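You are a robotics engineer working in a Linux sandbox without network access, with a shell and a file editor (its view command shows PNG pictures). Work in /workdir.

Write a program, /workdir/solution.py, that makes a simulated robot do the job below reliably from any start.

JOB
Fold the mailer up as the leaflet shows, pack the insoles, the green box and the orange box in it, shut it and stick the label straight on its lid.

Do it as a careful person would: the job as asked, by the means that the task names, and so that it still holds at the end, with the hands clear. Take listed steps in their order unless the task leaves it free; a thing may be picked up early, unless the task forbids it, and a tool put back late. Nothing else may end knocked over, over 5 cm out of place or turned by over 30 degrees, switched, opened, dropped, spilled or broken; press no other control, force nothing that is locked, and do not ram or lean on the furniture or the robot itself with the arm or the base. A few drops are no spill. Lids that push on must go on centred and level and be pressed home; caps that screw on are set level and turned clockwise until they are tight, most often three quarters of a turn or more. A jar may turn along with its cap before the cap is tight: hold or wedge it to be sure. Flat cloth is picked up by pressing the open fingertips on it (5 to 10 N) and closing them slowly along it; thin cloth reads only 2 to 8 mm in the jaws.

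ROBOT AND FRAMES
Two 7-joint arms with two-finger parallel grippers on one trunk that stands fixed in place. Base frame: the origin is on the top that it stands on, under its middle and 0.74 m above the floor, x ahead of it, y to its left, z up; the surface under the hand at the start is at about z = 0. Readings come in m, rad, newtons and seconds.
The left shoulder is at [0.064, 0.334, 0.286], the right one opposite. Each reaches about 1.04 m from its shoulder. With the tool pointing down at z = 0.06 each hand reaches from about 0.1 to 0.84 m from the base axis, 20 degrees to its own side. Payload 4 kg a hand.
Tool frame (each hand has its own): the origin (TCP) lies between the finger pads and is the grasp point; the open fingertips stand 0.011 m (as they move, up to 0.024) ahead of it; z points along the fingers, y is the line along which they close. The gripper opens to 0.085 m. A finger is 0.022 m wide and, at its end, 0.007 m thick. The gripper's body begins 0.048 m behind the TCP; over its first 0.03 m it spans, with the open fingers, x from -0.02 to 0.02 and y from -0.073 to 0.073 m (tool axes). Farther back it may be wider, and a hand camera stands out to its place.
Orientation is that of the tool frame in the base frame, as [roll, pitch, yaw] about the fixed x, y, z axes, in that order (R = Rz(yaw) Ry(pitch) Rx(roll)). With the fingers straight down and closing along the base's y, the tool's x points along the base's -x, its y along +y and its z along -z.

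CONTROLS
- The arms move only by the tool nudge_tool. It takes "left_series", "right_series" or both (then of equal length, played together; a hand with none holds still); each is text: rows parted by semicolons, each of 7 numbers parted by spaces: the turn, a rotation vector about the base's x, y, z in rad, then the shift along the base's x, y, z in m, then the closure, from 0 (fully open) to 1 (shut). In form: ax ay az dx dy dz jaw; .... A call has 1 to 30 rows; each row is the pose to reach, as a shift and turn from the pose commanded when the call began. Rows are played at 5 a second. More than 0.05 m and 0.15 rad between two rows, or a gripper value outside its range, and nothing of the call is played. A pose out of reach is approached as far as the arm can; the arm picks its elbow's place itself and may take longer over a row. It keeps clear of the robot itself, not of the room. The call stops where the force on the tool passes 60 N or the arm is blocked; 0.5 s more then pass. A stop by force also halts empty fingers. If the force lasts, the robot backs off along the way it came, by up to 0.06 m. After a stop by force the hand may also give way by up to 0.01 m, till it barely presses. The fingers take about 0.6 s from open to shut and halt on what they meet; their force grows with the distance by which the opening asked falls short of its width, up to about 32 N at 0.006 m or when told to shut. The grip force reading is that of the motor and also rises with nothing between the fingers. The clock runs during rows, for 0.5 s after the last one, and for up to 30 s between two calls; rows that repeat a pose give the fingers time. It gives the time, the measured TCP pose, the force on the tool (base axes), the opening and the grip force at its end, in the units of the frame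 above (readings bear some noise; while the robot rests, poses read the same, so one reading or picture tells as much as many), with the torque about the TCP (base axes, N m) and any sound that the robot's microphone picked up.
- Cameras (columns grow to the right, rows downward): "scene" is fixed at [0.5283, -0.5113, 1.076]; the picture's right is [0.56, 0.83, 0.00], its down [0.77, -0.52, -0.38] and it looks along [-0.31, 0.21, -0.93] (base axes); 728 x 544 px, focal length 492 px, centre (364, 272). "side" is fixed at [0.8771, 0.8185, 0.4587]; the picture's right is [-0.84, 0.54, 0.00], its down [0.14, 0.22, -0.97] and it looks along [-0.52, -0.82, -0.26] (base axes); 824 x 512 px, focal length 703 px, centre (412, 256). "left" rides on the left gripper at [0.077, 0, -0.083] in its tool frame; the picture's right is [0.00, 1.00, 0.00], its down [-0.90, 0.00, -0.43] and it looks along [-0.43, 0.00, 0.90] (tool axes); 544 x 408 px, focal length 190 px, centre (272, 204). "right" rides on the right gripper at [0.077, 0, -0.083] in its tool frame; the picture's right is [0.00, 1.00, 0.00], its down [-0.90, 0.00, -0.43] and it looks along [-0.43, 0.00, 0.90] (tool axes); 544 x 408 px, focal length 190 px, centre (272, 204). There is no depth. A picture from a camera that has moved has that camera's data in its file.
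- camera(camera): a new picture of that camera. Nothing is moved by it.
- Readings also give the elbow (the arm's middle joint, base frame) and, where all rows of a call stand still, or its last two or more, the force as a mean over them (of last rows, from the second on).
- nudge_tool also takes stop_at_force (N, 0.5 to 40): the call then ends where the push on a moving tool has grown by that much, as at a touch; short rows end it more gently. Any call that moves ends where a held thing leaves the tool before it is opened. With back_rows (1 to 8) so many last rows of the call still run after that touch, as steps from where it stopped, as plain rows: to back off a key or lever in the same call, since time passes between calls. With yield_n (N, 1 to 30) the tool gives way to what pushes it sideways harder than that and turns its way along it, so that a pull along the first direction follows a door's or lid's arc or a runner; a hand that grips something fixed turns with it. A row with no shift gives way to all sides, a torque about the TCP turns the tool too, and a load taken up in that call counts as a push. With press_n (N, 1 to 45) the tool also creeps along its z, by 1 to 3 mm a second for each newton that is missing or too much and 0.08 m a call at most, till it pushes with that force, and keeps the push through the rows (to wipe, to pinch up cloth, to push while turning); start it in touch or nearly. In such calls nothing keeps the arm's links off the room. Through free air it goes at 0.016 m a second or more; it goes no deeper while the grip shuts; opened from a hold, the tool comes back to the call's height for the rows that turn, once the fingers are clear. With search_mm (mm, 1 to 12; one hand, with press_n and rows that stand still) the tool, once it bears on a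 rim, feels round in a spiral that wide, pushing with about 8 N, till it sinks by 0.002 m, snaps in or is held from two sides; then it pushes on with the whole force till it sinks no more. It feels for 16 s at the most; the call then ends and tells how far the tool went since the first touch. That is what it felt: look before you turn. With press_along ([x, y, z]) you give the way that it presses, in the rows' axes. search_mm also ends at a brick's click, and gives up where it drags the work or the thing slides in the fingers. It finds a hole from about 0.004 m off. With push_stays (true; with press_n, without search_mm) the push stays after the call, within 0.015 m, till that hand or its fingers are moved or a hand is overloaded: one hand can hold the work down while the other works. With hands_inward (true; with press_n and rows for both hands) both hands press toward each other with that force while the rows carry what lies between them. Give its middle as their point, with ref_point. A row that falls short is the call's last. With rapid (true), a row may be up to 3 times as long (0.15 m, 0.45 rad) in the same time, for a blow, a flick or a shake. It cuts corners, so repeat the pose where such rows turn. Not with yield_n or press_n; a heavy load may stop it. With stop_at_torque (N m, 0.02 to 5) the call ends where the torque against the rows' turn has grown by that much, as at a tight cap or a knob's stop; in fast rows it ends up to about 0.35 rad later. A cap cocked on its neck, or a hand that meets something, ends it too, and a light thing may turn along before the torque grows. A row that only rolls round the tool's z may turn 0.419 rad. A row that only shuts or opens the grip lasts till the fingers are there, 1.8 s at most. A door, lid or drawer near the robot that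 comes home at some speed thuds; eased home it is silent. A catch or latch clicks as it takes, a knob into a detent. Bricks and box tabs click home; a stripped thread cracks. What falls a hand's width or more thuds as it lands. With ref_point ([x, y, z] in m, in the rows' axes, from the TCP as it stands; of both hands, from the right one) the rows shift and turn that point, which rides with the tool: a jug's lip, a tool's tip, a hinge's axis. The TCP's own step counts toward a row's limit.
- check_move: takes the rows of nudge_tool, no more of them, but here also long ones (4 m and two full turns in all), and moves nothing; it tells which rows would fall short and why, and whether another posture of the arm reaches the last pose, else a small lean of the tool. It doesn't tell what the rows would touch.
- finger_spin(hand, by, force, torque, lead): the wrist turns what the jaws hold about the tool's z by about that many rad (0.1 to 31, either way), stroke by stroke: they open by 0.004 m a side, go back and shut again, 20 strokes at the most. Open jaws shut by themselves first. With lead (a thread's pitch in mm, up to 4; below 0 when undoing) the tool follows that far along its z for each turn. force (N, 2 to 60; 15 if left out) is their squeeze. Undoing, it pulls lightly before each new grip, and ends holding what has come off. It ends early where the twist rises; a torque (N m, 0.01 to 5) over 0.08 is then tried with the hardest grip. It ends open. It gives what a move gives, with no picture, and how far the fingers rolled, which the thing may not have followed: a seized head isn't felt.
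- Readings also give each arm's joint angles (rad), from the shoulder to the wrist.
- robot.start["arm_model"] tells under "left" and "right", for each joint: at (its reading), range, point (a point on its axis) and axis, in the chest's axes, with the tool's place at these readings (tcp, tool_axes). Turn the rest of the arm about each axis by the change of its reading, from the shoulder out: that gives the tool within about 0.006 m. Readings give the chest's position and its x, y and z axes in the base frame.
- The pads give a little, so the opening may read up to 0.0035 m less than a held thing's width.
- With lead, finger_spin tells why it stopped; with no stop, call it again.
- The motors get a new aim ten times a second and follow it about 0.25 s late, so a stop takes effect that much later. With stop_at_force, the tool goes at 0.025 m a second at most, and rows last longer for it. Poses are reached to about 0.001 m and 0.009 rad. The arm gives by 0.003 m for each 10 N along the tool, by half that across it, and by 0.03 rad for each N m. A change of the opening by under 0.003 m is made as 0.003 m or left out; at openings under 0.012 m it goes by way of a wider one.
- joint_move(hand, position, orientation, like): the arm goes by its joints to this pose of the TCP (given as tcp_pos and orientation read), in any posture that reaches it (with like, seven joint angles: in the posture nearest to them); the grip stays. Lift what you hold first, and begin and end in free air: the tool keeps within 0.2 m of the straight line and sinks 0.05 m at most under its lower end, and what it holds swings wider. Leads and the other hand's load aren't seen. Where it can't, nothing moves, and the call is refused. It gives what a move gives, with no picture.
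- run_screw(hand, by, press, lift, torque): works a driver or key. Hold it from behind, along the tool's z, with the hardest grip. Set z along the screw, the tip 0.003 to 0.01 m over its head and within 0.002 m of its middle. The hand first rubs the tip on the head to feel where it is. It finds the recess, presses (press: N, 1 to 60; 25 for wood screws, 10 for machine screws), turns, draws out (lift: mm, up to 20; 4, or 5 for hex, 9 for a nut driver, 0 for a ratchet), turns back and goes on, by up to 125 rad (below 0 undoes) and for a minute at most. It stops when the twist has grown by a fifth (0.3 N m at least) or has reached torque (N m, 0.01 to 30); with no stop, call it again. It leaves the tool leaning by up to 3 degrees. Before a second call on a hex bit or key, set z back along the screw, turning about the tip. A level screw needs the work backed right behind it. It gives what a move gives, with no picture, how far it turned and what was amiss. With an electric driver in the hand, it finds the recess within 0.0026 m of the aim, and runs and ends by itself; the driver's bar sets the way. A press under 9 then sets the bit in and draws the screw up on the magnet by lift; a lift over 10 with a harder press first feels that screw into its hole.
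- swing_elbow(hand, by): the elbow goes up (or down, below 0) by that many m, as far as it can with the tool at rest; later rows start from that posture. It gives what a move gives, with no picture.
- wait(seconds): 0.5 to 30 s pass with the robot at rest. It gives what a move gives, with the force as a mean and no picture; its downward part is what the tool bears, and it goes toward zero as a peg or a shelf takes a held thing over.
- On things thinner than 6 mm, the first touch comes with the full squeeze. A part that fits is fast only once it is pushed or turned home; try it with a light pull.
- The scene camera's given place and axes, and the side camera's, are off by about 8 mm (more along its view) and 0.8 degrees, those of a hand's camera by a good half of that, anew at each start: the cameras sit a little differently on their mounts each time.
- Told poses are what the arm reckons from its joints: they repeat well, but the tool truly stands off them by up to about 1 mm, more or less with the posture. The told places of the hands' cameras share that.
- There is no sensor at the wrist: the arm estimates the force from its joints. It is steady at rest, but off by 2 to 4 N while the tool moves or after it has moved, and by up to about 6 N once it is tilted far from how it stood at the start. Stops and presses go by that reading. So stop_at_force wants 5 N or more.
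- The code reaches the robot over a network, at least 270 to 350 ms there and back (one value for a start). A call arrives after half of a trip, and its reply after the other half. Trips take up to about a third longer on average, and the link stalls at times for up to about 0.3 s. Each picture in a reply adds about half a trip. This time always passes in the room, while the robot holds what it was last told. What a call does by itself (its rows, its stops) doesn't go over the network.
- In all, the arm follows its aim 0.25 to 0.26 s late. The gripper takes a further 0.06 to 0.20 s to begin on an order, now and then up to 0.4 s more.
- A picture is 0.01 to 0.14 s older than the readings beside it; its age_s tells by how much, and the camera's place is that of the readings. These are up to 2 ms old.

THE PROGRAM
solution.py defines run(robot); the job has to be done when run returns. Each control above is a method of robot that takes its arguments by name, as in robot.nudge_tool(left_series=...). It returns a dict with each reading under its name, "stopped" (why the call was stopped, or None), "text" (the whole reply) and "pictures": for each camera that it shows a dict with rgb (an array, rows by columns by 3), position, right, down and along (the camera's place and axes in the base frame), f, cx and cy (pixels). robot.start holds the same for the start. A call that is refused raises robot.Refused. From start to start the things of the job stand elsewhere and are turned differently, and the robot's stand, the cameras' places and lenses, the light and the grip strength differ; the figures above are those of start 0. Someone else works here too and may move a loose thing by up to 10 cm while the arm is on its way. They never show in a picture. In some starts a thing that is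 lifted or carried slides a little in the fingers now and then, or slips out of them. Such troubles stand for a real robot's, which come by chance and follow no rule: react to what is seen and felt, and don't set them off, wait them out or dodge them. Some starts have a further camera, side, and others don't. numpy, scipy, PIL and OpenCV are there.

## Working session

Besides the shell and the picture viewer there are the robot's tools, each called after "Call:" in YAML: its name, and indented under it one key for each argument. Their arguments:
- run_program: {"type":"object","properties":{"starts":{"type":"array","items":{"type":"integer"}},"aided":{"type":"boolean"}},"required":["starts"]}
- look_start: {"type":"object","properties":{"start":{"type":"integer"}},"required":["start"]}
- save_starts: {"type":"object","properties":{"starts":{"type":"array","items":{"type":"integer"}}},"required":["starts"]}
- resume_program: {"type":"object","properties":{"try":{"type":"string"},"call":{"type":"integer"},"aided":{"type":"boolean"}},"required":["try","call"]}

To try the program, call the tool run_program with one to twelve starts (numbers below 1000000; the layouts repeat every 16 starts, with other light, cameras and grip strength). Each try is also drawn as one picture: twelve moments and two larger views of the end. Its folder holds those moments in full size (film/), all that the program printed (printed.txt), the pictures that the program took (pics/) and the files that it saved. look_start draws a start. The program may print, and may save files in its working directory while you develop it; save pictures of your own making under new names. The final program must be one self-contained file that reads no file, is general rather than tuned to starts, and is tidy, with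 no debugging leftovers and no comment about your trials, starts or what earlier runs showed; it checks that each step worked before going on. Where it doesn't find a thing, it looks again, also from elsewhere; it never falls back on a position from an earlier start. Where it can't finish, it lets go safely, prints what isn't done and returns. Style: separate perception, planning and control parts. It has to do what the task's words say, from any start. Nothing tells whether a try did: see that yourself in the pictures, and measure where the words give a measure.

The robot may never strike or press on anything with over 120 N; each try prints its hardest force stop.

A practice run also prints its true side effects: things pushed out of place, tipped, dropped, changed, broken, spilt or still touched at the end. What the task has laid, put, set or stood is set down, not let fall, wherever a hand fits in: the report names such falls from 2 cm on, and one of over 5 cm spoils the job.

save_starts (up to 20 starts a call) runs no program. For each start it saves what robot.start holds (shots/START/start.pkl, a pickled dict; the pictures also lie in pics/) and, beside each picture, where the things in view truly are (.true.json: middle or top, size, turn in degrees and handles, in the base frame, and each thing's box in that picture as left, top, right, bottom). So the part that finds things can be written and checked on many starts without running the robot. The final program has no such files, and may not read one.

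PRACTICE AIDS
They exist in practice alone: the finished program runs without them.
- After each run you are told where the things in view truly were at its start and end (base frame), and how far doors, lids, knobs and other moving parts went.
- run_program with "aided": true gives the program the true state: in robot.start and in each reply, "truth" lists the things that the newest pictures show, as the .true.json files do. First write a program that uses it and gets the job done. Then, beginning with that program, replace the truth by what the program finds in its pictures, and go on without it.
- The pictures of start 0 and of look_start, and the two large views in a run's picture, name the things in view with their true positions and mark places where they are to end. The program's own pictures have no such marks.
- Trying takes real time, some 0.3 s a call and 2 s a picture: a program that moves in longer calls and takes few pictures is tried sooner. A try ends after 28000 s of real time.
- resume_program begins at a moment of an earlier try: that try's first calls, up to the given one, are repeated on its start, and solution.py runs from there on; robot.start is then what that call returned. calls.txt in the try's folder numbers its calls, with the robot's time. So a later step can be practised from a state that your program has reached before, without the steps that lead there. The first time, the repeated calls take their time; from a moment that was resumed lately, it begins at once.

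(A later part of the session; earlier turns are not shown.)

Call:
run_program:
  starts: [800000,810002,820004,830006,840008,850009,860012,870007]
  aided: true

```text
start 800000: the program ran to its end; ended at 688 s after 281 calls; force stops 0; side effects: none; picture: runs/086_start800000/film.png
truly, at the start (base frame, m): mailer middle [0.221, -0.22, 0.002], turned 96.0 degrees; insoles middle [0.16, -0.588, 0.017], turned -103.0 degrees; mailer inside top [0.217, -0.221, 0.003], turned 96.0 degrees; green box middle [0.081, -0.571, 0.017], turned -103.0 degrees; orange box middle [-0.002, -0.552, 0.017], turned -103.0 degrees; label middle [0.225, 0.164, 0.075], turned 73.0 degrees; work t-shirt middle [-0.052, -0.832, 0.048], its own corners (two of the hem, then the upper outer ends) [[-0.061, -0.738, 0.008], [-0.033, -0.842, 0.006], [-0.181, -0.751, 0.016], [0.007, -0.763, 0.005]], the middle of its top edge [-0.085, -0.942, 0.008], 12% lying open; laundry tub middle [-0.075, -0.84, 0.043], turned -180.0 degrees; goods board middle [0.086, -0.572, 0.005], turned -103.0 degrees; mailer right front ear middle [0.288, -0.102, 0.002], turned to -0.0 degrees (shut 90.0, open 0.0); mailer front wall middle [0.3, -0.212, 0.002], turned to 0.0 degrees (shut 90.0, open 0.0); mailer right outer wall middle [0.209, -0.097, 0.002], turned to -0.0 degrees (shut 90.0, open 0.0); mailer right wall top middle [0.206, -0.063, 0.002], turned to -0.0 degrees (shut 90.0, open 0.0); mailer right inner wall middle [0.202, -0.03, 0.002], turned to -0.0 degrees (shut 90.0, open 0.0); mailer left front ear middle [0.309, -0.323, 0.002], turned to -0.0 degrees (shut 90.0, open 0.0)
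truly, at the end (base frame, m): mailer middle [0.253, -0.146, 0.002], turned 106.0 degrees; insoles middle [0.252, -0.145, 0.011], turned 109.0 degrees; mailer inside top [0.249, -0.147, 0.003], turned 106.0 degrees; green box middle [0.252, -0.142, 0.027], turned 106.0 degrees; orange box middle [0.253, -0.144, 0.043], turned 106.0 degrees; label middle [0.256, -0.146, 0.062], turned 106.0 degrees; mailer left wall top middle [0.277, -0.233, 0.063], turned to 84.5 degrees (shut 90.0, open 0.0); mailer left outer wall middle [0.278, -0.236, 0.032], turned to 89.6 degrees (shut 90.0, open 0.0); mailer left inner wall middle [0.276, -0.229, 0.034], turned to 94.8 degrees (shut 90.0, open 0.0); mailer left front ear middle [0.304, -0.225, 0.031], turned to 89.8 degrees (shut 90.0, open 0.0); mailer right front ear middle [0.255, -0.051, 0.031], turned to 89.4 degrees (shut 90.0, open 0.0); mailer left back ear middle [0.251, -0.24, 0.03], turned to 90.0 degrees (shut 90.0, open 0.0); mailer right wall top middle [0.228, -0.059, 0.063], turned to 82.2 degrees (shut 90.0, open 0.0); mailer right lid wing middle [0.229, -0.068, 0.038], turned to 91.8 degrees (shut 90.0, open 0.0); mailer right inner wall middle [0.229, -0.063, 0.034], turned to 97.0 degrees (shut 90.0, open 0.0); mailer right outer wall middle [0.227, -0.056, 0.032], turned to 89.6 degrees (shut 90.0, open 0.0)
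truly, parts that move: mailer right front ear turns from 90 (shut) to 0 (open) degrees: -0 at the start, -25.5 to 169.7 on the way, 89.4 at the end; mailer front wall turns from 90 (shut) to 0 (open) degrees: 0 at the start, 0 to 145.6 on the way, 89.2 at the end; mailer right outer wall turns from 90 (shut) to 0 (open) degrees: -0 at the start, -0 to 90.5 on the way, 89.6 at the end; mailer right wall top turns from 90 (shut) to 0 (open) degrees: -0 at the start, -0 to 98.5 on the way, 82.2 at the end; mailer right inner wall turns from 90 (shut) to 0 (open) degrees: -0 at the start, -0 to 118 on the way, 97 at the end; mailer left front ear turns from 90 (shut) to 0 (open) degrees: -0 at the start, -25.5 to 163.7 on the way, 89.8 at the end; mailer left inner wall turns from 90 (shut) to 0 (open) degrees: -0 at the start, -0 to 117.5 on the way, 94.8 at the end; mailer left wall top turns from 90 (shut) to 0 (open) degrees: -0 at the start, -1.1 to 98.4 on the way, 84.5 at the end
0:23   LOOK 27 bring:comes 0.46:71 0.46:71 err -0.3,-1.5,-0.0
1:57   LOOK 85 fold_ears:roll.looks 0.42:38 0.42:37 0.41:37 err 0.8,-0.2,0.1
2:101 3:149 4:166 5:183 6:200 7:227 8:243 9:260   held -2.0,-4.9,-2.5  stuck -0.5,-2.6,-0.1
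10:279 11:281 [281] t687 M(253,-146,106) F89 B91 L92 K88 Ef+89 Eb+89 O+90 T+82 I+97 W+92 Ef-90 Eb-90 O-90 T-84 I-95 W-90
minsup 0.42 maxerr [1.6 1.5 1.5]

start 810002: the program ran to its end; ended at 669 s after 283 calls; force stops 0; side effects: none; picture: runs/086_start810002/film.png
truly, at the start (base frame, m): mailer middle [0.194, -0.166, 0.002], turned 98.0 degrees; insoles middle [0.204, -0.698, 0.017], turned 180.0 degrees; mailer inside top [0.19, -0.167, 0.003], turned 98.0 degrees; green box middle [0.205, -0.618, 0.017], turned 180.0 degrees; orange box middle [0.205, -0.533, 0.017], turned 180.0 degrees; label middle [0.15, 0.129, 0.075], turned 86.0 degrees; mailer right front ear middle [0.255, -0.045, 0.002], turned to -0.0 degrees (shut 90.0, open 0.0); goods board middle [0.205, -0.623, 0.005], turned 180.0 degrees; mailer front wall middle [0.273, -0.154, 0.002], turned to 0.0 degrees (shut 90.0, open 0.0); mailer right outer wall middle [0.176, -0.043, 0.002], turned to -0.0 degrees (shut 90.0, open 0.0); work t-shirt middle [-0.052, -0.832, 0.048], its own corners (two of the hem, then the upper outer ends) [[-0.061, -0.738, 0.008], [-0.033, -0.842, 0.006], [-0.181, -0.751, 0.016], [0.007, -0.763, 0.005]], the middle of its top edge [-0.085, -0.942, 0.008], 12% lying open; mailer right wall top middle [0.171, -0.01, 0.002], turned to -0.0 degrees (shut 90.0, open 0.0); mailer right inner wall middle [0.166, 0.023, 0.002], turned to -0.0 degrees (shut 90.0, open 0.0); mailer left front ear middle [0.288, -0.265, 0.002], turned to -0.0 degrees (shut 90.0, open 0.0); laundry tub middle [-0.075, -0.84, 0.043], turned -180.0 degrees; mailer right back ear middle [0.101, -0.067, 0.002], turned to 0.0 degrees (shut 90.0, open 0.0)
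truly, at the end (base frame, m): mailer middle [0.254, -0.144, 0.002], turned 105.0 degrees; insoles middle [0.256, -0.147, 0.011], turned -69.0 degrees; mailer inside top [0.251, -0.145, 0.003], turned 105.0 degrees; green box middle [0.254, -0.145, 0.027], turned -75.0 degrees; orange box middle [0.254, -0.145, 0.043], turned -74.0 degrees; label middle [0.257, -0.144, 0.062], turned 104.0 degrees; mailer left wall top middle [0.278, -0.231, 0.063], turned to 88.5 degrees (shut 90.0, open 0.0); mailer left outer wall middle [0.279, -0.234, 0.032], turned to 89.5 degrees (shut 90.0, open 0.0); mailer right front ear middle [0.258, -0.05, 0.031], turned to 89.4 degrees (shut 90.0, open 0.0); mailer right wall top middle [0.231, -0.057, 0.063], turned to 83.1 degrees (shut 90.0, open 0.0); mailer left lid wing middle [0.275, -0.224, 0.038], turned to 90.2 degrees (shut 90.0, open 0.0); mailer left inner wall middle [0.277, -0.228, 0.033], turned to 90.8 degrees (shut 90.0, open 0.0); mailer left front ear middle [0.305, -0.224, 0.031], turned to 89.4 degrees (shut 90.0, open 0.0); mailer left back ear middle [0.252, -0.238, 0.03], turned to 89.4 degrees (shut 90.0, open 0.0); mailer right lid wing middle [0.232, -0.066, 0.038], turned to 92.6 degrees (shut 90.0, open 0.0); mailer right inner wall middle [0.232, -0.061, 0.034], turned to 96.1 degrees (shut 90.0, open 0.0)
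truly, parts that move: mailer right front ear turns from 90 (shut) to 0 (open) degrees: -0 at the start, -23.8 to 162.1 on the way, 89.4 at the end; mailer front wall turns from 90 (shut) to 0 (open) degrees: 0 at the start, 0 to 145 on the way, 89.2 at the end; mailer right outer wall turns from 90 (shut) to 0 (open) degrees: -0 at the start, -0 to 90.5 on the way, 89.6 at the end; mailer right wall top turns from 90 (shut) to 0 (open) degrees: -0 at the start, -0 to 98.7 on the way, 83.1 at the end; mailer right inner wall turns from 90 (shut) to 0 (open) degrees: -0 at the start, -0 to 117.2 on the way, 96.1 at the end; mailer left front ear turns from 90 (shut) to 0 (open) degrees: -0 at the start, -23.8 to 164.4 on the way, 89.4 at the end; mailer right back ear turns from 90 (shut) to 0 (open) degrees: 0 at the start, -15.1 to 158.1 on the way, 89.4 at the end; mailer left inner wall turns from 90 (shut) to 0 (open) degrees: -0 at the start, -0 to 113.5 on the way, 90.8 at the end
0:23 1:57   LOOK 85 fold_ears:roll.looks 0.44:34 0.44:34 0.46:36 err 0.7,0.5,0.0
2:101 3:149 4:166 5:183 6:202 7:229 8:245 9:262   held -0.6,-2.2,-1.6  stuck 3.7,-4.0,-1.5
10:281 11:283 [283] t669 M(254,-144,105) F89 B91 L91 K88 Ef+89 Eb+89 O+90 T+83 I+96 W+93 Ef-89 Eb-89 O-90 T-88 I-91 W-90
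minsup 0.46 maxerr [1.9 1.6 0.8]

start 820004: the program ran to its end; ended at 675 s after 282 calls; force stops 0; side effects: none; picture: runs/086_start820004/film.png
truly, at the start (base frame, m): mailer middle [0.222, -0.276, 0.002], turned 87.0 degrees; insoles middle [0.086, -0.572, 0.017], turned 68.0 degrees; mailer inside top [0.218, -0.276, 0.003], turned 87.0 degrees; green box middle [0.161, -0.602, 0.017], turned 68.0 degrees; orange box middle [0.24, -0.634, 0.017], turned 68.0 degrees; label middle [0.204, 0.139, 0.075], turned 88.0 degrees; work t-shirt middle [-0.052, -0.882, 0.048], its own corners (two of the hem, then the upper outer ends) [[-0.061, -0.788, 0.008], [-0.033, -0.892, 0.006], [-0.181, -0.801, 0.016], [0.007, -0.813, 0.005]], the middle of its top edge [-0.085, -0.992, 0.008], 12% lying open; mailer right front ear middle [0.305, -0.168, 0.002], turned to -0.0 degrees (shut 90.0, open 0.0); mailer right inner wall middle [0.231, -0.085, 0.002], turned to -0.0 degrees (shut 90.0, open 0.0); mailer right wall top middle [0.229, -0.118, 0.002], turned to -0.0 degrees (shut 90.0, open 0.0); laundry tub middle [-0.075, -0.89, 0.043], turned -180.0 degrees; mailer right outer wall middle [0.228, -0.152, 0.002], turned to -0.0 degrees (shut 90.0, open 0.0); goods board middle [0.157, -0.601, 0.005], turned 68.0 degrees; mailer front wall middle [0.301, -0.279, 0.002], turned to 0.0 degrees (shut 90.0, open 0.0); label feeder middle [0.154, 0.141, 0.038], turned 88.0 degrees; mailer right back ear middle [0.149, -0.161, 0.002], turned to 0.0 degrees (shut 90.0, open 0.0)
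truly, at the end (base frame, m): mailer middle [0.248, -0.149, 0.002], turned 107.0 degrees; insoles middle [0.252, -0.15, 0.011], turned -68.0 degrees; mailer inside top [0.244, -0.15, 0.003], turned 107.0 degrees; green box middle [0.251, -0.148, 0.027], turned 107.0 degrees; orange box middle [0.25, -0.149, 0.043], turned 107.0 degrees; label middle [0.252, -0.151, 0.062], turned 107.0 degrees; mailer left wall top middle [0.274, -0.235, 0.063], turned to 82.5 degrees (shut 90.0, open 0.0); mailer left outer wall middle [0.275, -0.238, 0.032], turned to 89.6 degrees (shut 90.0, open 0.0); mailer left lid wing middle [0.27, -0.228, 0.038], turned to 90.1 degrees (shut 90.0, open 0.0); mailer left inner wall middle [0.273, -0.231, 0.034], turned to 96.7 degrees (shut 90.0, open 0.0); mailer left front ear middle [0.301, -0.227, 0.031], turned to 89.8 degrees (shut 90.0, open 0.0); mailer right front ear middle [0.249, -0.054, 0.031], turned to 89.4 degrees (shut 90.0, open 0.0); mailer right wall top middle [0.222, -0.062, 0.063], turned to 81.3 degrees (shut 90.0, open 0.0); mailer left back ear middle [0.248, -0.243, 0.03], turned to 89.7 degrees (shut 90.0, open 0.0); mailer right lid wing middle [0.223, -0.071, 0.038], turned to 90.5 degrees (shut 90.0, open 0.0); mailer right inner wall middle [0.223, -0.066, 0.034], turned to 97.9 degrees (shut 90.0, open 0.0)
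truly, parts that move: mailer right front ear turns from 90 (shut) to 0 (open) degrees: -0 at the start, -24.7 to 168.4 on the way, 89.4 at the end; mailer right inner wall turns from 90 (shut) to 0 (open) degrees: -0 at the start, -0 to 110.9 on the way, 97.9 at the end; mailer right wall top turns from 90 (shut) to 0 (open) degrees: -0 at the start, -0 to 98.8 on the way, 81.3 at the end; mailer right outer wall turns from 90 (shut) to 0 (open) degrees: -0 at the start, -0 to 90.5 on the way, 89.6 at the end; mailer front wall turns from 90 (shut) to 0 (open) degrees: 0 at the start, 0 to 145.3 on the way, 89.2 at the end; mailer right back ear turns from 90 (shut) to 0 (open) degrees: 0 at the start, -12.5 to 154.4 on the way, 89.4 at the end; mailer left front ear turns from 90 (shut) to 0 (open) degrees: -0 at the start, -24.7 to 167.5 on the way, 89.8 at the end; mailer left inner wall turns from 90 (shut) to 0 (open) degrees: -0 at the start, -0 to 111.3 on the way, 96.7 at the end
0:23 1:58 2:104   LOOK 107 lift_edge:worker_comes 0.42:29 0.42:29 err -0.9,-2.0,-0.7
3:150 4:167 5:184 6:201 7:228   LOOK 242 step_aside 0.51:57 0.47:54 err -0.2,-2.5,0.1
8:244 9:261   held -3.2,-4.9,-1.2  stuck -1.8,-2.8,0.2
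10:280 11:282 [282] t674 M(248,-149,107) F89 B91 L92 K88 Ef+89 Eb+89 O+90 T+81 I+98 W+90 Ef-90 Eb-90 O-90 T-82 I-97 W-90
minsup 0.42 maxerr [1.8 2.5 0.7]

start 830006: the program ran to its end; ended at 686 s after 294 calls; force stops 0; side effects: none; picture: runs/086_start830006/film.png
truly, at the start (base frame, m): mailer middle [0.216, -0.17, 0.002], turned 72.0 degrees; insoles middle [0.242, -0.61, 0.017], turned -180.0 degrees; mailer inside top [0.212, -0.169, 0.003], turned 72.0 degrees; green box middle [0.242, -0.53, 0.017], turned -180.0 degrees; orange box middle [0.242, -0.445, 0.017], turned -180.0 degrees; label middle [0.25, 0.181, 0.075], turned 103.0 degrees; mailer right front ear middle [0.324, -0.087, 0.002], turned to -0.0 degrees (shut 90.0, open 0.0); mailer right inner wall middle [0.274, 0.012, 0.002], turned to -0.0 degrees (shut 90.0, open 0.0); mailer right wall top middle [0.264, -0.019, 0.002], turned to -0.0 degrees (shut 90.0, open 0.0); mailer right outer wall middle [0.254, -0.052, 0.002], turned to -0.0 degrees (shut 90.0, open 0.0); mailer front wall middle [0.292, -0.194, 0.002], turned to 0.0 degrees (shut 90.0, open 0.0); mailer right back ear middle [0.175, -0.04, 0.002], turned to 0.0 degrees (shut 90.0, open 0.0); goods board middle [0.242, -0.535, 0.005], turned -180.0 degrees; label feeder middle [0.202, 0.17, 0.038], turned 103.0 degrees; mailer back wall middle [0.14, -0.146, 0.002], turned to -0.0 degrees (shut 90.0, open 0.0); mailer right lid wing middle [0.098, -0.023, 0.002], turned to 0.0 degrees (shut 90.0, open 0.0)
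truly, at the end (base frame, m): mailer middle [0.253, -0.146, 0.002], turned 106.0 degrees; insoles middle [0.254, -0.147, 0.011], turned -69.0 degrees; mailer inside top [0.249, -0.147, 0.003], turned 106.0 degrees; green box middle [0.254, -0.145, 0.027], turned -74.0 degrees; orange box middle [0.254, -0.146, 0.043], turned -74.0 degrees; label middle [0.253, -0.146, 0.062], turned 106.0 degrees; mailer left wall top middle [0.278, -0.232, 0.063], turned to 86.2 degrees (shut 90.0, open 0.0); mailer left outer wall middle [0.279, -0.235, 0.032], turned to 89.6 degrees (shut 90.0, open 0.0); mailer right wall top middle [0.228, -0.059, 0.063], turned to 79.6 degrees (shut 90.0, open 0.0); mailer right front ear middle [0.255, -0.051, 0.031], turned to 89.4 degrees (shut 90.0, open 0.0); mailer left lid wing middle [0.274, -0.224, 0.038], turned to 91.2 degrees (shut 90.0, open 0.0); mailer left inner wall middle [0.277, -0.229, 0.033], turned to 93.1 degrees (shut 90.0, open 0.0); mailer left front ear middle [0.305, -0.224, 0.031], turned to 89.8 degrees (shut 90.0, open 0.0); mailer left back ear middle [0.252, -0.239, 0.03], turned to 89.9 degrees (shut 90.0, open 0.0); mailer right lid wing middle [0.229, -0.068, 0.038], turned to 91.1 degrees (shut 90.0, open 0.0); mailer right inner wall middle [0.229, -0.063, 0.034], turned to 99.6 degrees (shut 90.0, open 0.0)
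truly, parts that move: mailer right front ear turns from 90 (shut) to 0 (open) degrees: -0 at the start, -26.6 to 160.7 on the way, 89.4 at the end; mailer right inner wall turns from 90 (shut) to 0 (open) degrees: -0 at the start, -0 to 119.8 on the way, 99.6 at the end; mailer right wall top turns from 90 (shut) to 0 (open) degrees: -0 at the start, -0 to 95.9 on the way, 79.6 at the end; mailer right outer wall turns from 90 (shut) to 0 (open) degrees: -0 at the start, -0 to 90.6 on the way, 89.6 at the end; mailer front wall turns from 90 (shut) to 0 (open) degrees: 0 at the start, 0 to 146 on the way, 89.2 at the end; mailer right back ear turns from 90 (shut) to 0 (open) degrees: 0 at the start, -33.8 to 160.6 on the way, 89.4 at the end; mailer back wall turns from 90 (shut) to 0 (open) degrees: -0 at the start, -0 to 149.9 on the way, 91.2 at the end; mailer right lid wing turns from 90 (shut) to 0 (open) degrees: 0 at the start, 0 to 159.7 on the way, 91.1 at the end
0:23   ROUTE 214,-171,73 280,-150,90 14 ends o-1 /  straight o-1 eased o-1
1:57 2:111 3:158 4:175 5:192 6:213 7:240 8:256 9:273   held -0.6,-0.8,-1.8  stuck 2.4,-1.8,-1.1
10:292 11:294 [294] t686 M(253,-146,106) F89 B91 L91 K88 Ef+89 Eb+89 O+90 T+80 I+100 W+91 Ef-90 Eb-90 O-90 T-86 I-93 W-91
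minsup 0.52 maxerr [1.6 1.1 0.8]

start 840008: the program ran to its end; ended at 512 s after 144 calls; force stops 0; side effects: none; picture: runs/086_start840008/film.png
truly, at the start (base frame, m): mailer middle [0.103, 0.165, 0.002], turned -75.0 degrees; insoles middle [0.259, 0.51, 0.017], turned -102.0 degrees; green box middle [0.18, 0.527, 0.017], turned -102.0 degrees; orange box middle [0.097, 0.544, 0.017], turned -102.0 degrees; label middle [0.152, -0.126, 0.075], turned -65.0 degrees; mailer leaflet middle [0.481, 0.157, 0.133], turned -100.0 degrees; mailer right lid wing middle [0.282, 0.106, 0.002], turned to 0.0 degrees (shut 90.0, open 0.0); label feeder middle [0.197, -0.105, 0.038], turned -65.0 degrees; mailer right back ear middle [0.207, 0.078, 0.002], turned to 0.0 degrees (shut 90.0, open 0.0); work t-shirt middle [0.352, 0.832, 0.048], its own corners (two of the hem, then the upper outer ends) [[0.361, 0.738, 0.008], [0.333, 0.842, 0.006], [0.481, 0.751, 0.016], [0.293, 0.763, 0.005]], the middle of its top edge [0.385, 0.942, 0.008], 12% lying open; mailer tuck flap middle [0.327, 0.226, 0.002], turned to -0.0 degrees (shut 90.0, open 0.0); mailer right inner wall middle [0.153, -0.019, 0.002], turned to -0.0 degrees (shut 90.0, open 0.0); mailer lid middle [0.255, 0.206, 0.002], turned to -0.0 degrees (shut 90.0, open 0.0); mailer right wall top middle [0.144, 0.013, 0.002], turned to -0.0 degrees (shut 90.0, open 0.0); mailer right outer wall middle [0.135, 0.045, 0.002], turned to -0.0 degrees (shut 90.0, open 0.0); laundry tub middle [0.375, 0.84, 0.043], turned 0.0 degrees
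truly, at the end (base frame, m): mailer middle [0.277, 0.1, 0.002], turned -75.0 degrees; insoles middle [0.259, 0.51, 0.017], turned -102.0 degrees; mailer inside top [0.281, 0.101, 0.003], turned -75.0 degrees; green box middle [0.18, 0.527, 0.017], turned -102.0 degrees; orange box middle [0.097, 0.544, 0.017], turned -102.0 degrees; label middle [0.152, -0.126, 0.075], turned -65.0 degrees; mailer right front ear middle [0.248, -0.021, 0.03], turned to -28.1 degrees (shut 90.0, open 0.0); mailer front wall middle [0.228, 0.087, 0.032], turned to 86.9 degrees (shut 90.0, open 0.0); mailer right outer wall middle [0.31, -0.019, 0.002], turned to -0.1 degrees (shut 90.0, open 0.0); mailer right back ear middle [0.382, 0.014, 0.002], turned to 0.8 degrees (shut 90.0, open 0.0); mailer right wall top middle [0.319, -0.052, 0.002], turned to 0.1 degrees (shut 90.0, open 0.0); mailer back wall middle [0.354, 0.122, 0.002], turned to -0.5 degrees (shut 90.0, open 0.0); mailer right inner wall middle [0.328, -0.083, 0.002], turned to 0.1 degrees (shut 90.0, open 0.0); label feeder middle [0.197, -0.105, 0.038], turned -65.0 degrees; mailer right lid wing middle [0.457, 0.042, 0.002], turned to 0.3 degrees (shut 90.0, open 0.0); goods board middle [0.185, 0.526, 0.005], turned -102.0 degrees
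truly, parts that move: mailer right lid wing turns from 90 (shut) to 0 (open) degrees: 0 at the start, 0 to 0.3 on the way, 0.3 at the end; mailer right back ear turns from 90 (shut) to 0 (open) degrees: 0 at the start, 0 to 0.8 on the way, 0.8 at the end; mailer tuck flap turns from 90 (shut) to 0 (open) degrees: -0 at the start, -0 to 0.1 on the way, 0.1 at the end; mailer right inner wall turns from 90 (shut) to 0 (open) degrees: -0 at the start, -0 to 0.1 on the way, 0.1 at the end; mailer lid turns from 90 (shut) to 0 (open) degrees: -0 at the start, -0 to 0.1 on the way, 0.1 at the end; mailer right wall top turns from 90 (shut) to 0 (open) degrees: -0 at the start, -0 to 0.1 on the way, 0.1 at the end; mailer right outer wall turns from 90 (shut) to 0 (open) degrees: -0 at the start, -0.1 to 0.2 on the way, -0.1 at the end; mailer left lid wing turns from 90 (shut) to 0 (open) degrees: 0 at the start, 0 to 0 on the way, 0 at the end
  LOOK 20 lift_edge:worker_comes 0.43:50 0.43:51 err 0.3,0.5,-0.0
  LOOK 23 hold:hold 0.40:25 0.41:25 err 0.8,0.7,-0.0
0:32   LOOK 38 turn_round:comes 0.41:63 0.41:63 err 0.2,0.9,-0.2
  ROUTE 105,-166,-106 244,-181,78 99 ends l11 f-3 / f11 straight l-13 f-17 i-7 g-5 o11 eased l5 f-3 i9
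  TXT 41 slide right hand out of reach, approached as far as the arm can: row 11 (row 11: the arm would meet the other arm; short by 0.004 m and 0.017 rad)
While trying to fold the back wall up: a pose is out of reach
  TXT 46 attempt right hand out of reach, approached as far as the arm can: row 1 (row 1: the arm would meet the other arm; short by 0.013 m and 0.0 rad)
  TXT 47 attempt right hand out of reach, approached as far as the arm can: row 1 (row 1: the arm would meet the other arm; short by 0.034 m and 0.0 rad)
  REFUSED 48 take_station it found no way there; nothing moved
  LOOK 54 take_station 0.12:10 0.15:20
  LOOK 60 take_station 0.12:11 0.18:22
  LOOK 66 take_station 0.13:8 0.20:21
While trying to fold the back wall up: not found: mailer
  LOOK 78 take_station 0.14:9 0.20:21
  LOOK 84 take_station 0.15:8 0.21:21
  LOOK 90 take_station 0.13:14 0.17:22
While trying to fold the back wall up: not found: mailer
  LOOK 102 take_station 0.11:10 0.17:20
  LOOK 108 take_station 0.14:12 0.18:21
  LOOK 114 take_station 0.14:9 0.19:19
While trying to fold the back wall up: not found: mailer
  LOOK 126 take_station 0.14:7 0.18:17
  LOOK 132 take_station 0.14:9 0.22:20
  LOOK 138 take_station 0.12:12 0.17:19
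While trying to fold the back wall up: not found: mailer
GAVE UP
dict_values(['244,-181,78', '277,-180,86', '291,-310,127', '291,-310,127', '255,-120,103', '255,-120,102', '279,-183,88', '255,-160,109', '252,-158,107', '242,-254,90', '218,-152,112', '385,-173,-80'])
[144] t512 M(277,100,-75) F87 Ef+-28 Ef--28
minsup 0.15 maxerr [0.8 0.9 0.2]

start 850009: the program ran to its end; ended at 758 s after 303 calls; force stops 0; side effects: none; picture: runs/086_start850009/film.png
truly, at the start (base frame, m): mailer middle [0.208, -0.274, 0.002], turned 117.0 degrees; insoles middle [0.094, -0.622, 0.017], turned 92.0 degrees; mailer inside top [0.205, -0.276, 0.003], turned 117.0 degrees; green box middle [0.175, -0.62, 0.017], turned 92.0 degrees; orange box middle [0.26, -0.618, 0.017], turned 92.0 degrees; label middle [0.201, 0.096, 0.075], turned 104.0 degrees; goods board middle [0.17, -0.62, 0.005], turned 92.0 degrees; work t-shirt middle [-0.052, -0.882, 0.048], its own corners (two of the hem, then the upper outer ends) [[-0.061, -0.788, 0.008], [-0.033, -0.892, 0.006], [-0.181, -0.801, 0.016], [0.007, -0.813, 0.005]], the middle of its top edge [-0.085, -0.992, 0.008], 12% lying open; laundry tub middle [-0.075, -0.89, 0.043], turned -180.0 degrees; mailer left inner wall middle [0.296, -0.444, 0.002], turned to -0.0 degrees (shut 90.0, open 0.0); mailer left lid wing middle [0.116, -0.439, 0.002], turned to 0.0 degrees (shut 90.0, open 0.0)
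truly, at the end (base frame, m): mailer middle [0.254, -0.147, 0.002], turned 107.0 degrees; insoles middle [0.256, -0.149, 0.011], turned -69.0 degrees; mailer inside top [0.25, -0.148, 0.003], turned 107.0 degrees; green box middle [0.255, -0.147, 0.027], turned -73.0 degrees; orange box middle [0.255, -0.146, 0.043], turned 107.0 degrees; label middle [0.255, -0.148, 0.063], turned 107.0 degrees; mailer left wall top middle [0.28, -0.234, 0.063], turned to 82.1 degrees (shut 90.0, open 0.0); mailer left outer wall middle [0.281, -0.237, 0.032], turned to 89.6 degrees (shut 90.0, open 0.0); mailer left lid wing middle [0.276, -0.226, 0.039], turned to 90.9 degrees (shut 90.0, open 0.0); mailer right front ear middle [0.255, -0.053, 0.031], turned to 89.4 degrees (shut 90.0, open 0.0); mailer left inner wall middle [0.279, -0.23, 0.034], turned to 97.2 degrees (shut 90.0, open 0.0); mailer right wall top middle [0.228, -0.061, 0.063], turned to 82.0 degrees (shut 90.0, open 0.0); mailer left front ear middle [0.306, -0.225, 0.031], turned to 89.8 degrees (shut 90.0, open 0.0); mailer left back ear middle [0.254, -0.241, 0.03], turned to 89.4 degrees (shut 90.0, open 0.0); mailer right lid wing middle [0.229, -0.07, 0.039], turned to 91.3 degrees (shut 90.0, open 0.0); mailer right inner wall middle [0.229, -0.064, 0.034], turned to 97.3 degrees (shut 90.0, open 0.0)
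truly, parts that move: mailer left inner wall turns from 90 (shut) to 0 (open) degrees: -0 at the start, -0 to 110 on the way, 97.2 at the end; mailer left lid wing turns from 90 (shut) to 0 (open) degrees: 0 at the start, -21.6 to 159 on the way, 90.9 at the end; mailer left wall top turns from 90 (shut) to 0 (open) degrees: -0 at the start, -1.1 to 99 on the way, 82.1 at the end; mailer left outer wall turns from 90 (shut) to 0 (open) degrees: -0 at the start, -0 to 90.5 on the way, 89.6 at the end; mailer left front ear turns from 90 (shut) to 0 (open) degrees: -0 at the start, -22.4 to 166.5 on the way, 89.8 at the end; mailer left back ear turns from 90 (shut) to 0 (open) degrees: 0 at the start, -34.4 to 154.2 on the way, 89.4 at the end; mailer front wall turns from 90 (shut) to 0 (open) degrees: 0 at the start, 0 to 144.5 on the way, 89.3 at the end; mailer back wall turns from 90 (shut) to 0 (open) degrees: -0 at the start, -0 to 150.1 on the way, 91.1 at the end
0:22   ROUTE 207,-275,117 288,-161,84 28 ends  /  straight f-5 eased 
1:56 2:101 3:147 4:164 5:181   STOP 192 set_down row 22 (right hand): the held thing left the tool; the commanded pose is now th
  TXT 192 set_down heard: thud
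While trying to pack the orange box: it is not between the fingers
  STOP 220 set_down row 10 (right hand): the force on the tool changed by as much as was asked; the
6:222 7:249 8:265 9:282   held -0.4,-2.1,-1.4  stuck -0.0,-2.2,0.4
10:301 11:303 [303] t757 M(254,-147,107) F89 B91 L91 K89 Ef+89 Eb+89 O+90 T+82 I+97 W+91 Ef-90 Eb-89 O-90 T-82 I-97 W-91
minsup 0.47 maxerr [1.5 1.3 0.7]

start 860012: the program ran to its end; ended at 659 s after 291 calls; force stops 0; side effects: none; picture: runs/086_start860012/film.png
truly, at the start (base frame, m): mailer middle [0.223, -0.235, 0.002], turned 81.0 degrees; insoles middle [0.243, -0.715, 0.017], turned -177.0 degrees; mailer inside top [0.219, -0.234, 0.003], turned 81.0 degrees; green box middle [0.24, -0.634, 0.017], turned -177.0 degrees; orange box middle [0.236, -0.549, 0.017], turned -177.0 degrees; label middle [0.194, 0.05, 0.075], turned 75.0 degrees; mailer right inner wall middle [0.253, -0.047, 0.002], turned to -0.0 degrees (shut 90.0, open 0.0); mailer right front ear middle [0.318, -0.138, 0.002], turned to -0.0 degrees (shut 90.0, open 0.0); mailer right wall top middle [0.248, -0.079, 0.002], turned to -0.0 degrees (shut 90.0, open 0.0); goods board middle [0.24, -0.639, 0.005], turned -177.0 degrees; mailer right outer wall middle [0.243, -0.113, 0.002], turned to -0.0 degrees (shut 90.0, open 0.0); label feeder middle [0.145, 0.063, 0.038], turned 75.0 degrees; mailer right back ear middle [0.164, -0.113, 0.002], turned to 0.0 degrees (shut 90.0, open 0.0); mailer front wall middle [0.301, -0.248, 0.002], turned to 0.0 degrees (shut 90.0, open 0.0); mailer left inner wall middle [0.192, -0.423, 0.002], turned to -0.0 degrees (shut 90.0, open 0.0); work t-shirt middle [-0.052, -0.882,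 0.048], its own corners (two of the hem, then the upper outer ends) [[-0.061, -0.788, 0.008], [-0.033, -0.892, 0.006], [-0.181, -0.801, 0.016], [0.007, -0.813, 0.005]], the middle of its top edge [-0.085, -0.992, 0.008], 12% lying open
truly, at the end (base frame, m): mailer middle [0.253, -0.145, 0.002], turned 105.0 degrees; insoles middle [0.256, -0.147, 0.011], turned -69.0 degrees; mailer inside top [0.249, -0.146, 0.003], turned 105.0 degrees; green box middle [0.255, -0.145, 0.027], turned -75.0 degrees; orange box middle [0.255, -0.145, 0.043], turned -74.0 degrees; label middle [0.256, -0.147, 0.062], turned 105.0 degrees; mailer left wall top middle [0.277, -0.232, 0.063], turned to 86.0 degrees (shut 90.0, open 0.0); mailer left outer wall middle [0.278, -0.236, 0.032], turned to 89.6 degrees (shut 90.0, open 0.0); mailer left lid wing middle [0.273, -0.225, 0.038], turned to 90.7 degrees (shut 90.0, open 0.0); mailer left inner wall middle [0.276, -0.229, 0.033], turned to 93.3 degrees (shut 90.0, open 0.0); mailer right front ear middle [0.256, -0.051, 0.031], turned to 89.4 degrees (shut 90.0, open 0.0); mailer right wall top middle [0.229, -0.059, 0.064], turned to 74.1 degrees (shut 90.0, open 0.0); mailer left front ear middle [0.304, -0.225, 0.031], turned to 89.6 degrees (shut 90.0, open 0.0); mailer left back ear middle [0.251, -0.239, 0.03], turned to 89.6 degrees (shut 90.0, open 0.0); mailer right lid wing middle [0.23, -0.067, 0.038], turned to 90.0 degrees (shut 90.0, open 0.0); mailer right inner wall middle [0.23, -0.062, 0.035], turned to 105.0 degrees (shut 90.0, open 0.0)
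truly, parts that move: mailer right inner wall turns from 90 (shut) to 0 (open) degrees: -0 at the start, -0 to 119.5 on the way, 105 at the end; mailer right front ear turns from 90 (shut) to 0 (open) degrees: -0 at the start, -25.9 to 165.6 on the way, 89.4 at the end; mailer right wall top turns from 90 (shut) to 0 (open) degrees: -0 at the start, -0 to 80.1 on the way, 74.1 at the end; mailer right outer wall turns from 90 (shut) to 0 (open) degrees: -0 at the start, -0 to 90.6 on the way, 89.8 at the end; mailer right back ear turns from 90 (shut) to 0 (open) degrees: 0 at the start, -14.4 to 152.4 on the way, 89.5 at the end; mailer front wall turns from 90 (shut) to 0 (open) degrees: 0 at the start, 0 to 145.7 on the way, 89.2 at the end; mailer left inner wall turns from 90 (shut) to 0 (open) degrees: -0 at the start, -0 to 115.7 on the way, 93.3 at the end; mailer left front ear turns from 90 (shut) to 0 (open) degrees: -0 at the start, -25.9 to 163.5 on the way, 89.6 at the end
0:23   ROUTE 222,-236,81 283,-174,84 15 ends f-1 / f12 straight f-1 eased f-1
1:58 2:113 3:159 4:176 5:193   STOP 208 set_down row 10 (right hand): the force on the tool changed by as much as was asked; the
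6:210 7:237 8:253 9:270   held -2.0,-0.7,-1.1  stuck -0.4,-0.4,0.1
10:289 11:291 [291] t658 M(253,-145,105) F89 B91 L91 K88 Ef+89 Eb+90 O+90 T+74 I+105 W+90 Ef-90 Eb-90 O-90 T-86 I-93 W-91
minsup 0.50 maxerr [1.3 2.2 0.6]

start 870007: the program ran to its end; ended at 812 s after 339 calls; force stops 0; side effects: none; picture: runs/086_start870007/film.png
truly, at the start (base frame, m): mailer middle [0.197, -0.252, 0.002], turned 80.0 degrees; insoles middle [-0.003, -0.633, 0.017], turned 96.0 degrees; mailer inside top [0.193, -0.251, 0.003], turned 80.0 degrees; green box middle [0.077, -0.625, 0.017], turned 96.0 degrees; orange box middle [0.162, -0.617, 0.017], turned 96.0 degrees; label middle [0.187, 0.048, 0.075], turned 81.0 degrees; mailer right front ear middle [0.293, -0.156, 0.002], turned to -0.0 degrees (shut 90.0, open 0.0); mailer right inner wall middle [0.23, -0.064, 0.002], turned to -0.0 degrees (shut 90.0, open 0.0); mailer right wall top middle [0.224, -0.096, 0.002], turned to -0.0 degrees (shut 90.0, open 0.0); mailer right outer wall middle [0.218, -0.13, 0.002], turned to -0.0 degrees (shut 90.0, open 0.0); mailer left front ear middle [0.254, -0.375, 0.002], turned to -0.0 degrees (shut 90.0, open 0.0); label feeder middle [0.137, 0.056, 0.038], turned 81.0 degrees; mailer front wall middle [0.275, -0.265, 0.002], turned to 0.0 degrees (shut 90.0, open 0.0); mailer left inner wall middle [0.164, -0.44, 0.002], turned to -0.0 degrees (shut 90.0, open 0.0); mailer right back ear middle [0.139, -0.129, 0.002], turned to 0.0 degrees (shut 90.0, open 0.0); mailer left wall top middle [0.169, -0.407, 0.002], turned to -0.0 degrees (shut 90.0, open 0.0)
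truly, at the end (base frame, m): mailer middle [0.253, -0.147, 0.002], turned 106.0 degrees; mailer inside top [0.249, -0.148, 0.003], turned 106.0 degrees; green box middle [0.253, -0.147, 0.027], turned -74.0 degrees; orange box middle [0.252, -0.144, 0.043], turned -74.0 degrees; label middle [0.255, -0.147, 0.062], turned 107.0 degrees; mailer left wall top middle [0.277, -0.234, 0.063], turned to 87.1 degrees (shut 90.0, open 0.0); mailer left outer wall middle [0.278, -0.237, 0.032], turned to 89.6 degrees (shut 90.0, open 0.0); mailer left lid wing middle [0.273, -0.226, 0.039], turned to 91.0 degrees (shut 90.0, open 0.0); mailer left inner wall middle [0.276, -0.23, 0.033], turned to 92.2 degrees (shut 90.0, open 0.0); mailer right front ear middle [0.255, -0.052, 0.031], turned to 89.4 degrees (shut 90.0, open 0.0); mailer right wall top middle [0.228, -0.06, 0.063], turned to 84.2 degrees (shut 90.0, open 0.0); mailer left front ear middle [0.304, -0.226, 0.031], turned to 89.8 degrees (shut 90.0, open 0.0); mailer left back ear middle [0.251, -0.241, 0.03], turned to 89.9 degrees (shut 90.0, open 0.0); mailer right lid wing middle [0.229, -0.068, 0.039], turned to 91.0 degrees (shut 90.0, open 0.0); mailer right outer wall middle [0.227, -0.057, 0.032], turned to 89.6 degrees (shut 90.0, open 0.0); mailer right inner wall middle [0.229, -0.064, 0.034], turned to 95.0 degrees (shut 90.0, open 0.0)
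truly, parts that move: mailer right front ear turns from 90 (shut) to 0 (open) degrees: -0 at the start, -25.4 to 164.8 on the way, 89.4 at the end; mailer right inner wall turns from 90 (shut) to 0 (open) degrees: -0 at the start, -0 to 116 on the way, 95 at the end; mailer right wall top turns from 90 (shut) to 0 (open) degrees: -0 at the start, -0 to 93.5 on the way, 84.2 at the end; mailer right outer wall turns from 90 (shut) to 0 (open) degrees: -0 at the start, -0 to 90.6 on the way, 89.6 at the end; mailer left front ear turns from 90 (shut) to 0 (open) degrees: -0 at the start, -25.4 to 165.5 on the way, 89.8 at the end; mailer front wall turns from 90 (shut) to 0 (open) degrees: 0 at the start, 0 to 145.6 on the way, 89.2 at the end; mailer left inner wall turns from 90 (shut) to 0 (open) degrees: -0 at the start, -0 to 114.6 on the way, 92.2 at the end; mailer right back ear turns from 90 (shut) to 0 (open) degrees: 0 at the start, -15.8 to 155.9 on the way, 89.4 at the end
0:23   LOOK 27 bring:comes 0.41:59 0.41:60 err -0.5,0.6,-0.1
  ROUTE 196,-252,80 286,-168,90 19 ends f11 /  straight f-10 eased f11
1:57 2:112 3:158 4:175 5:192   STOP 203 set_down row 19 (right hand): the held thing left the tool; the commanded pose is now th
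  TXT 203 set_down heard: thud
While trying to pack the orange box: it is not between the fingers
  STOP 227 set_down row 4 (right hand): the held thing left the tool; the commanded pose is now the
  TXT 227 set_down heard: thud
While trying to pack the orange box: it is not between the fingers
6:257 7:284 8:300   LOOK 318 shut:looks 0.60:36 0.61:31 0.40:23 0.53:26 0.39:26 err -0.8,-0.9,-0.3 K73/89
9:318   LOOK 327 stick_label:other_looks 0.57:54 err -1.9,-2.5,0.2
  held 0.5,-0.3,-1.8  stuck 0.6,-0.8,0.6
10:337 11:339 [339] t811 M(253,-147,106) F89 B91 L91 K89 Ef+89 Eb+89 O+90 T+84 I+95 W+91 Ef-90 Eb-90 O-90 T-87 I-92 W-91
minsup 0.41 maxerr [1.9 2.5 0.6]
```

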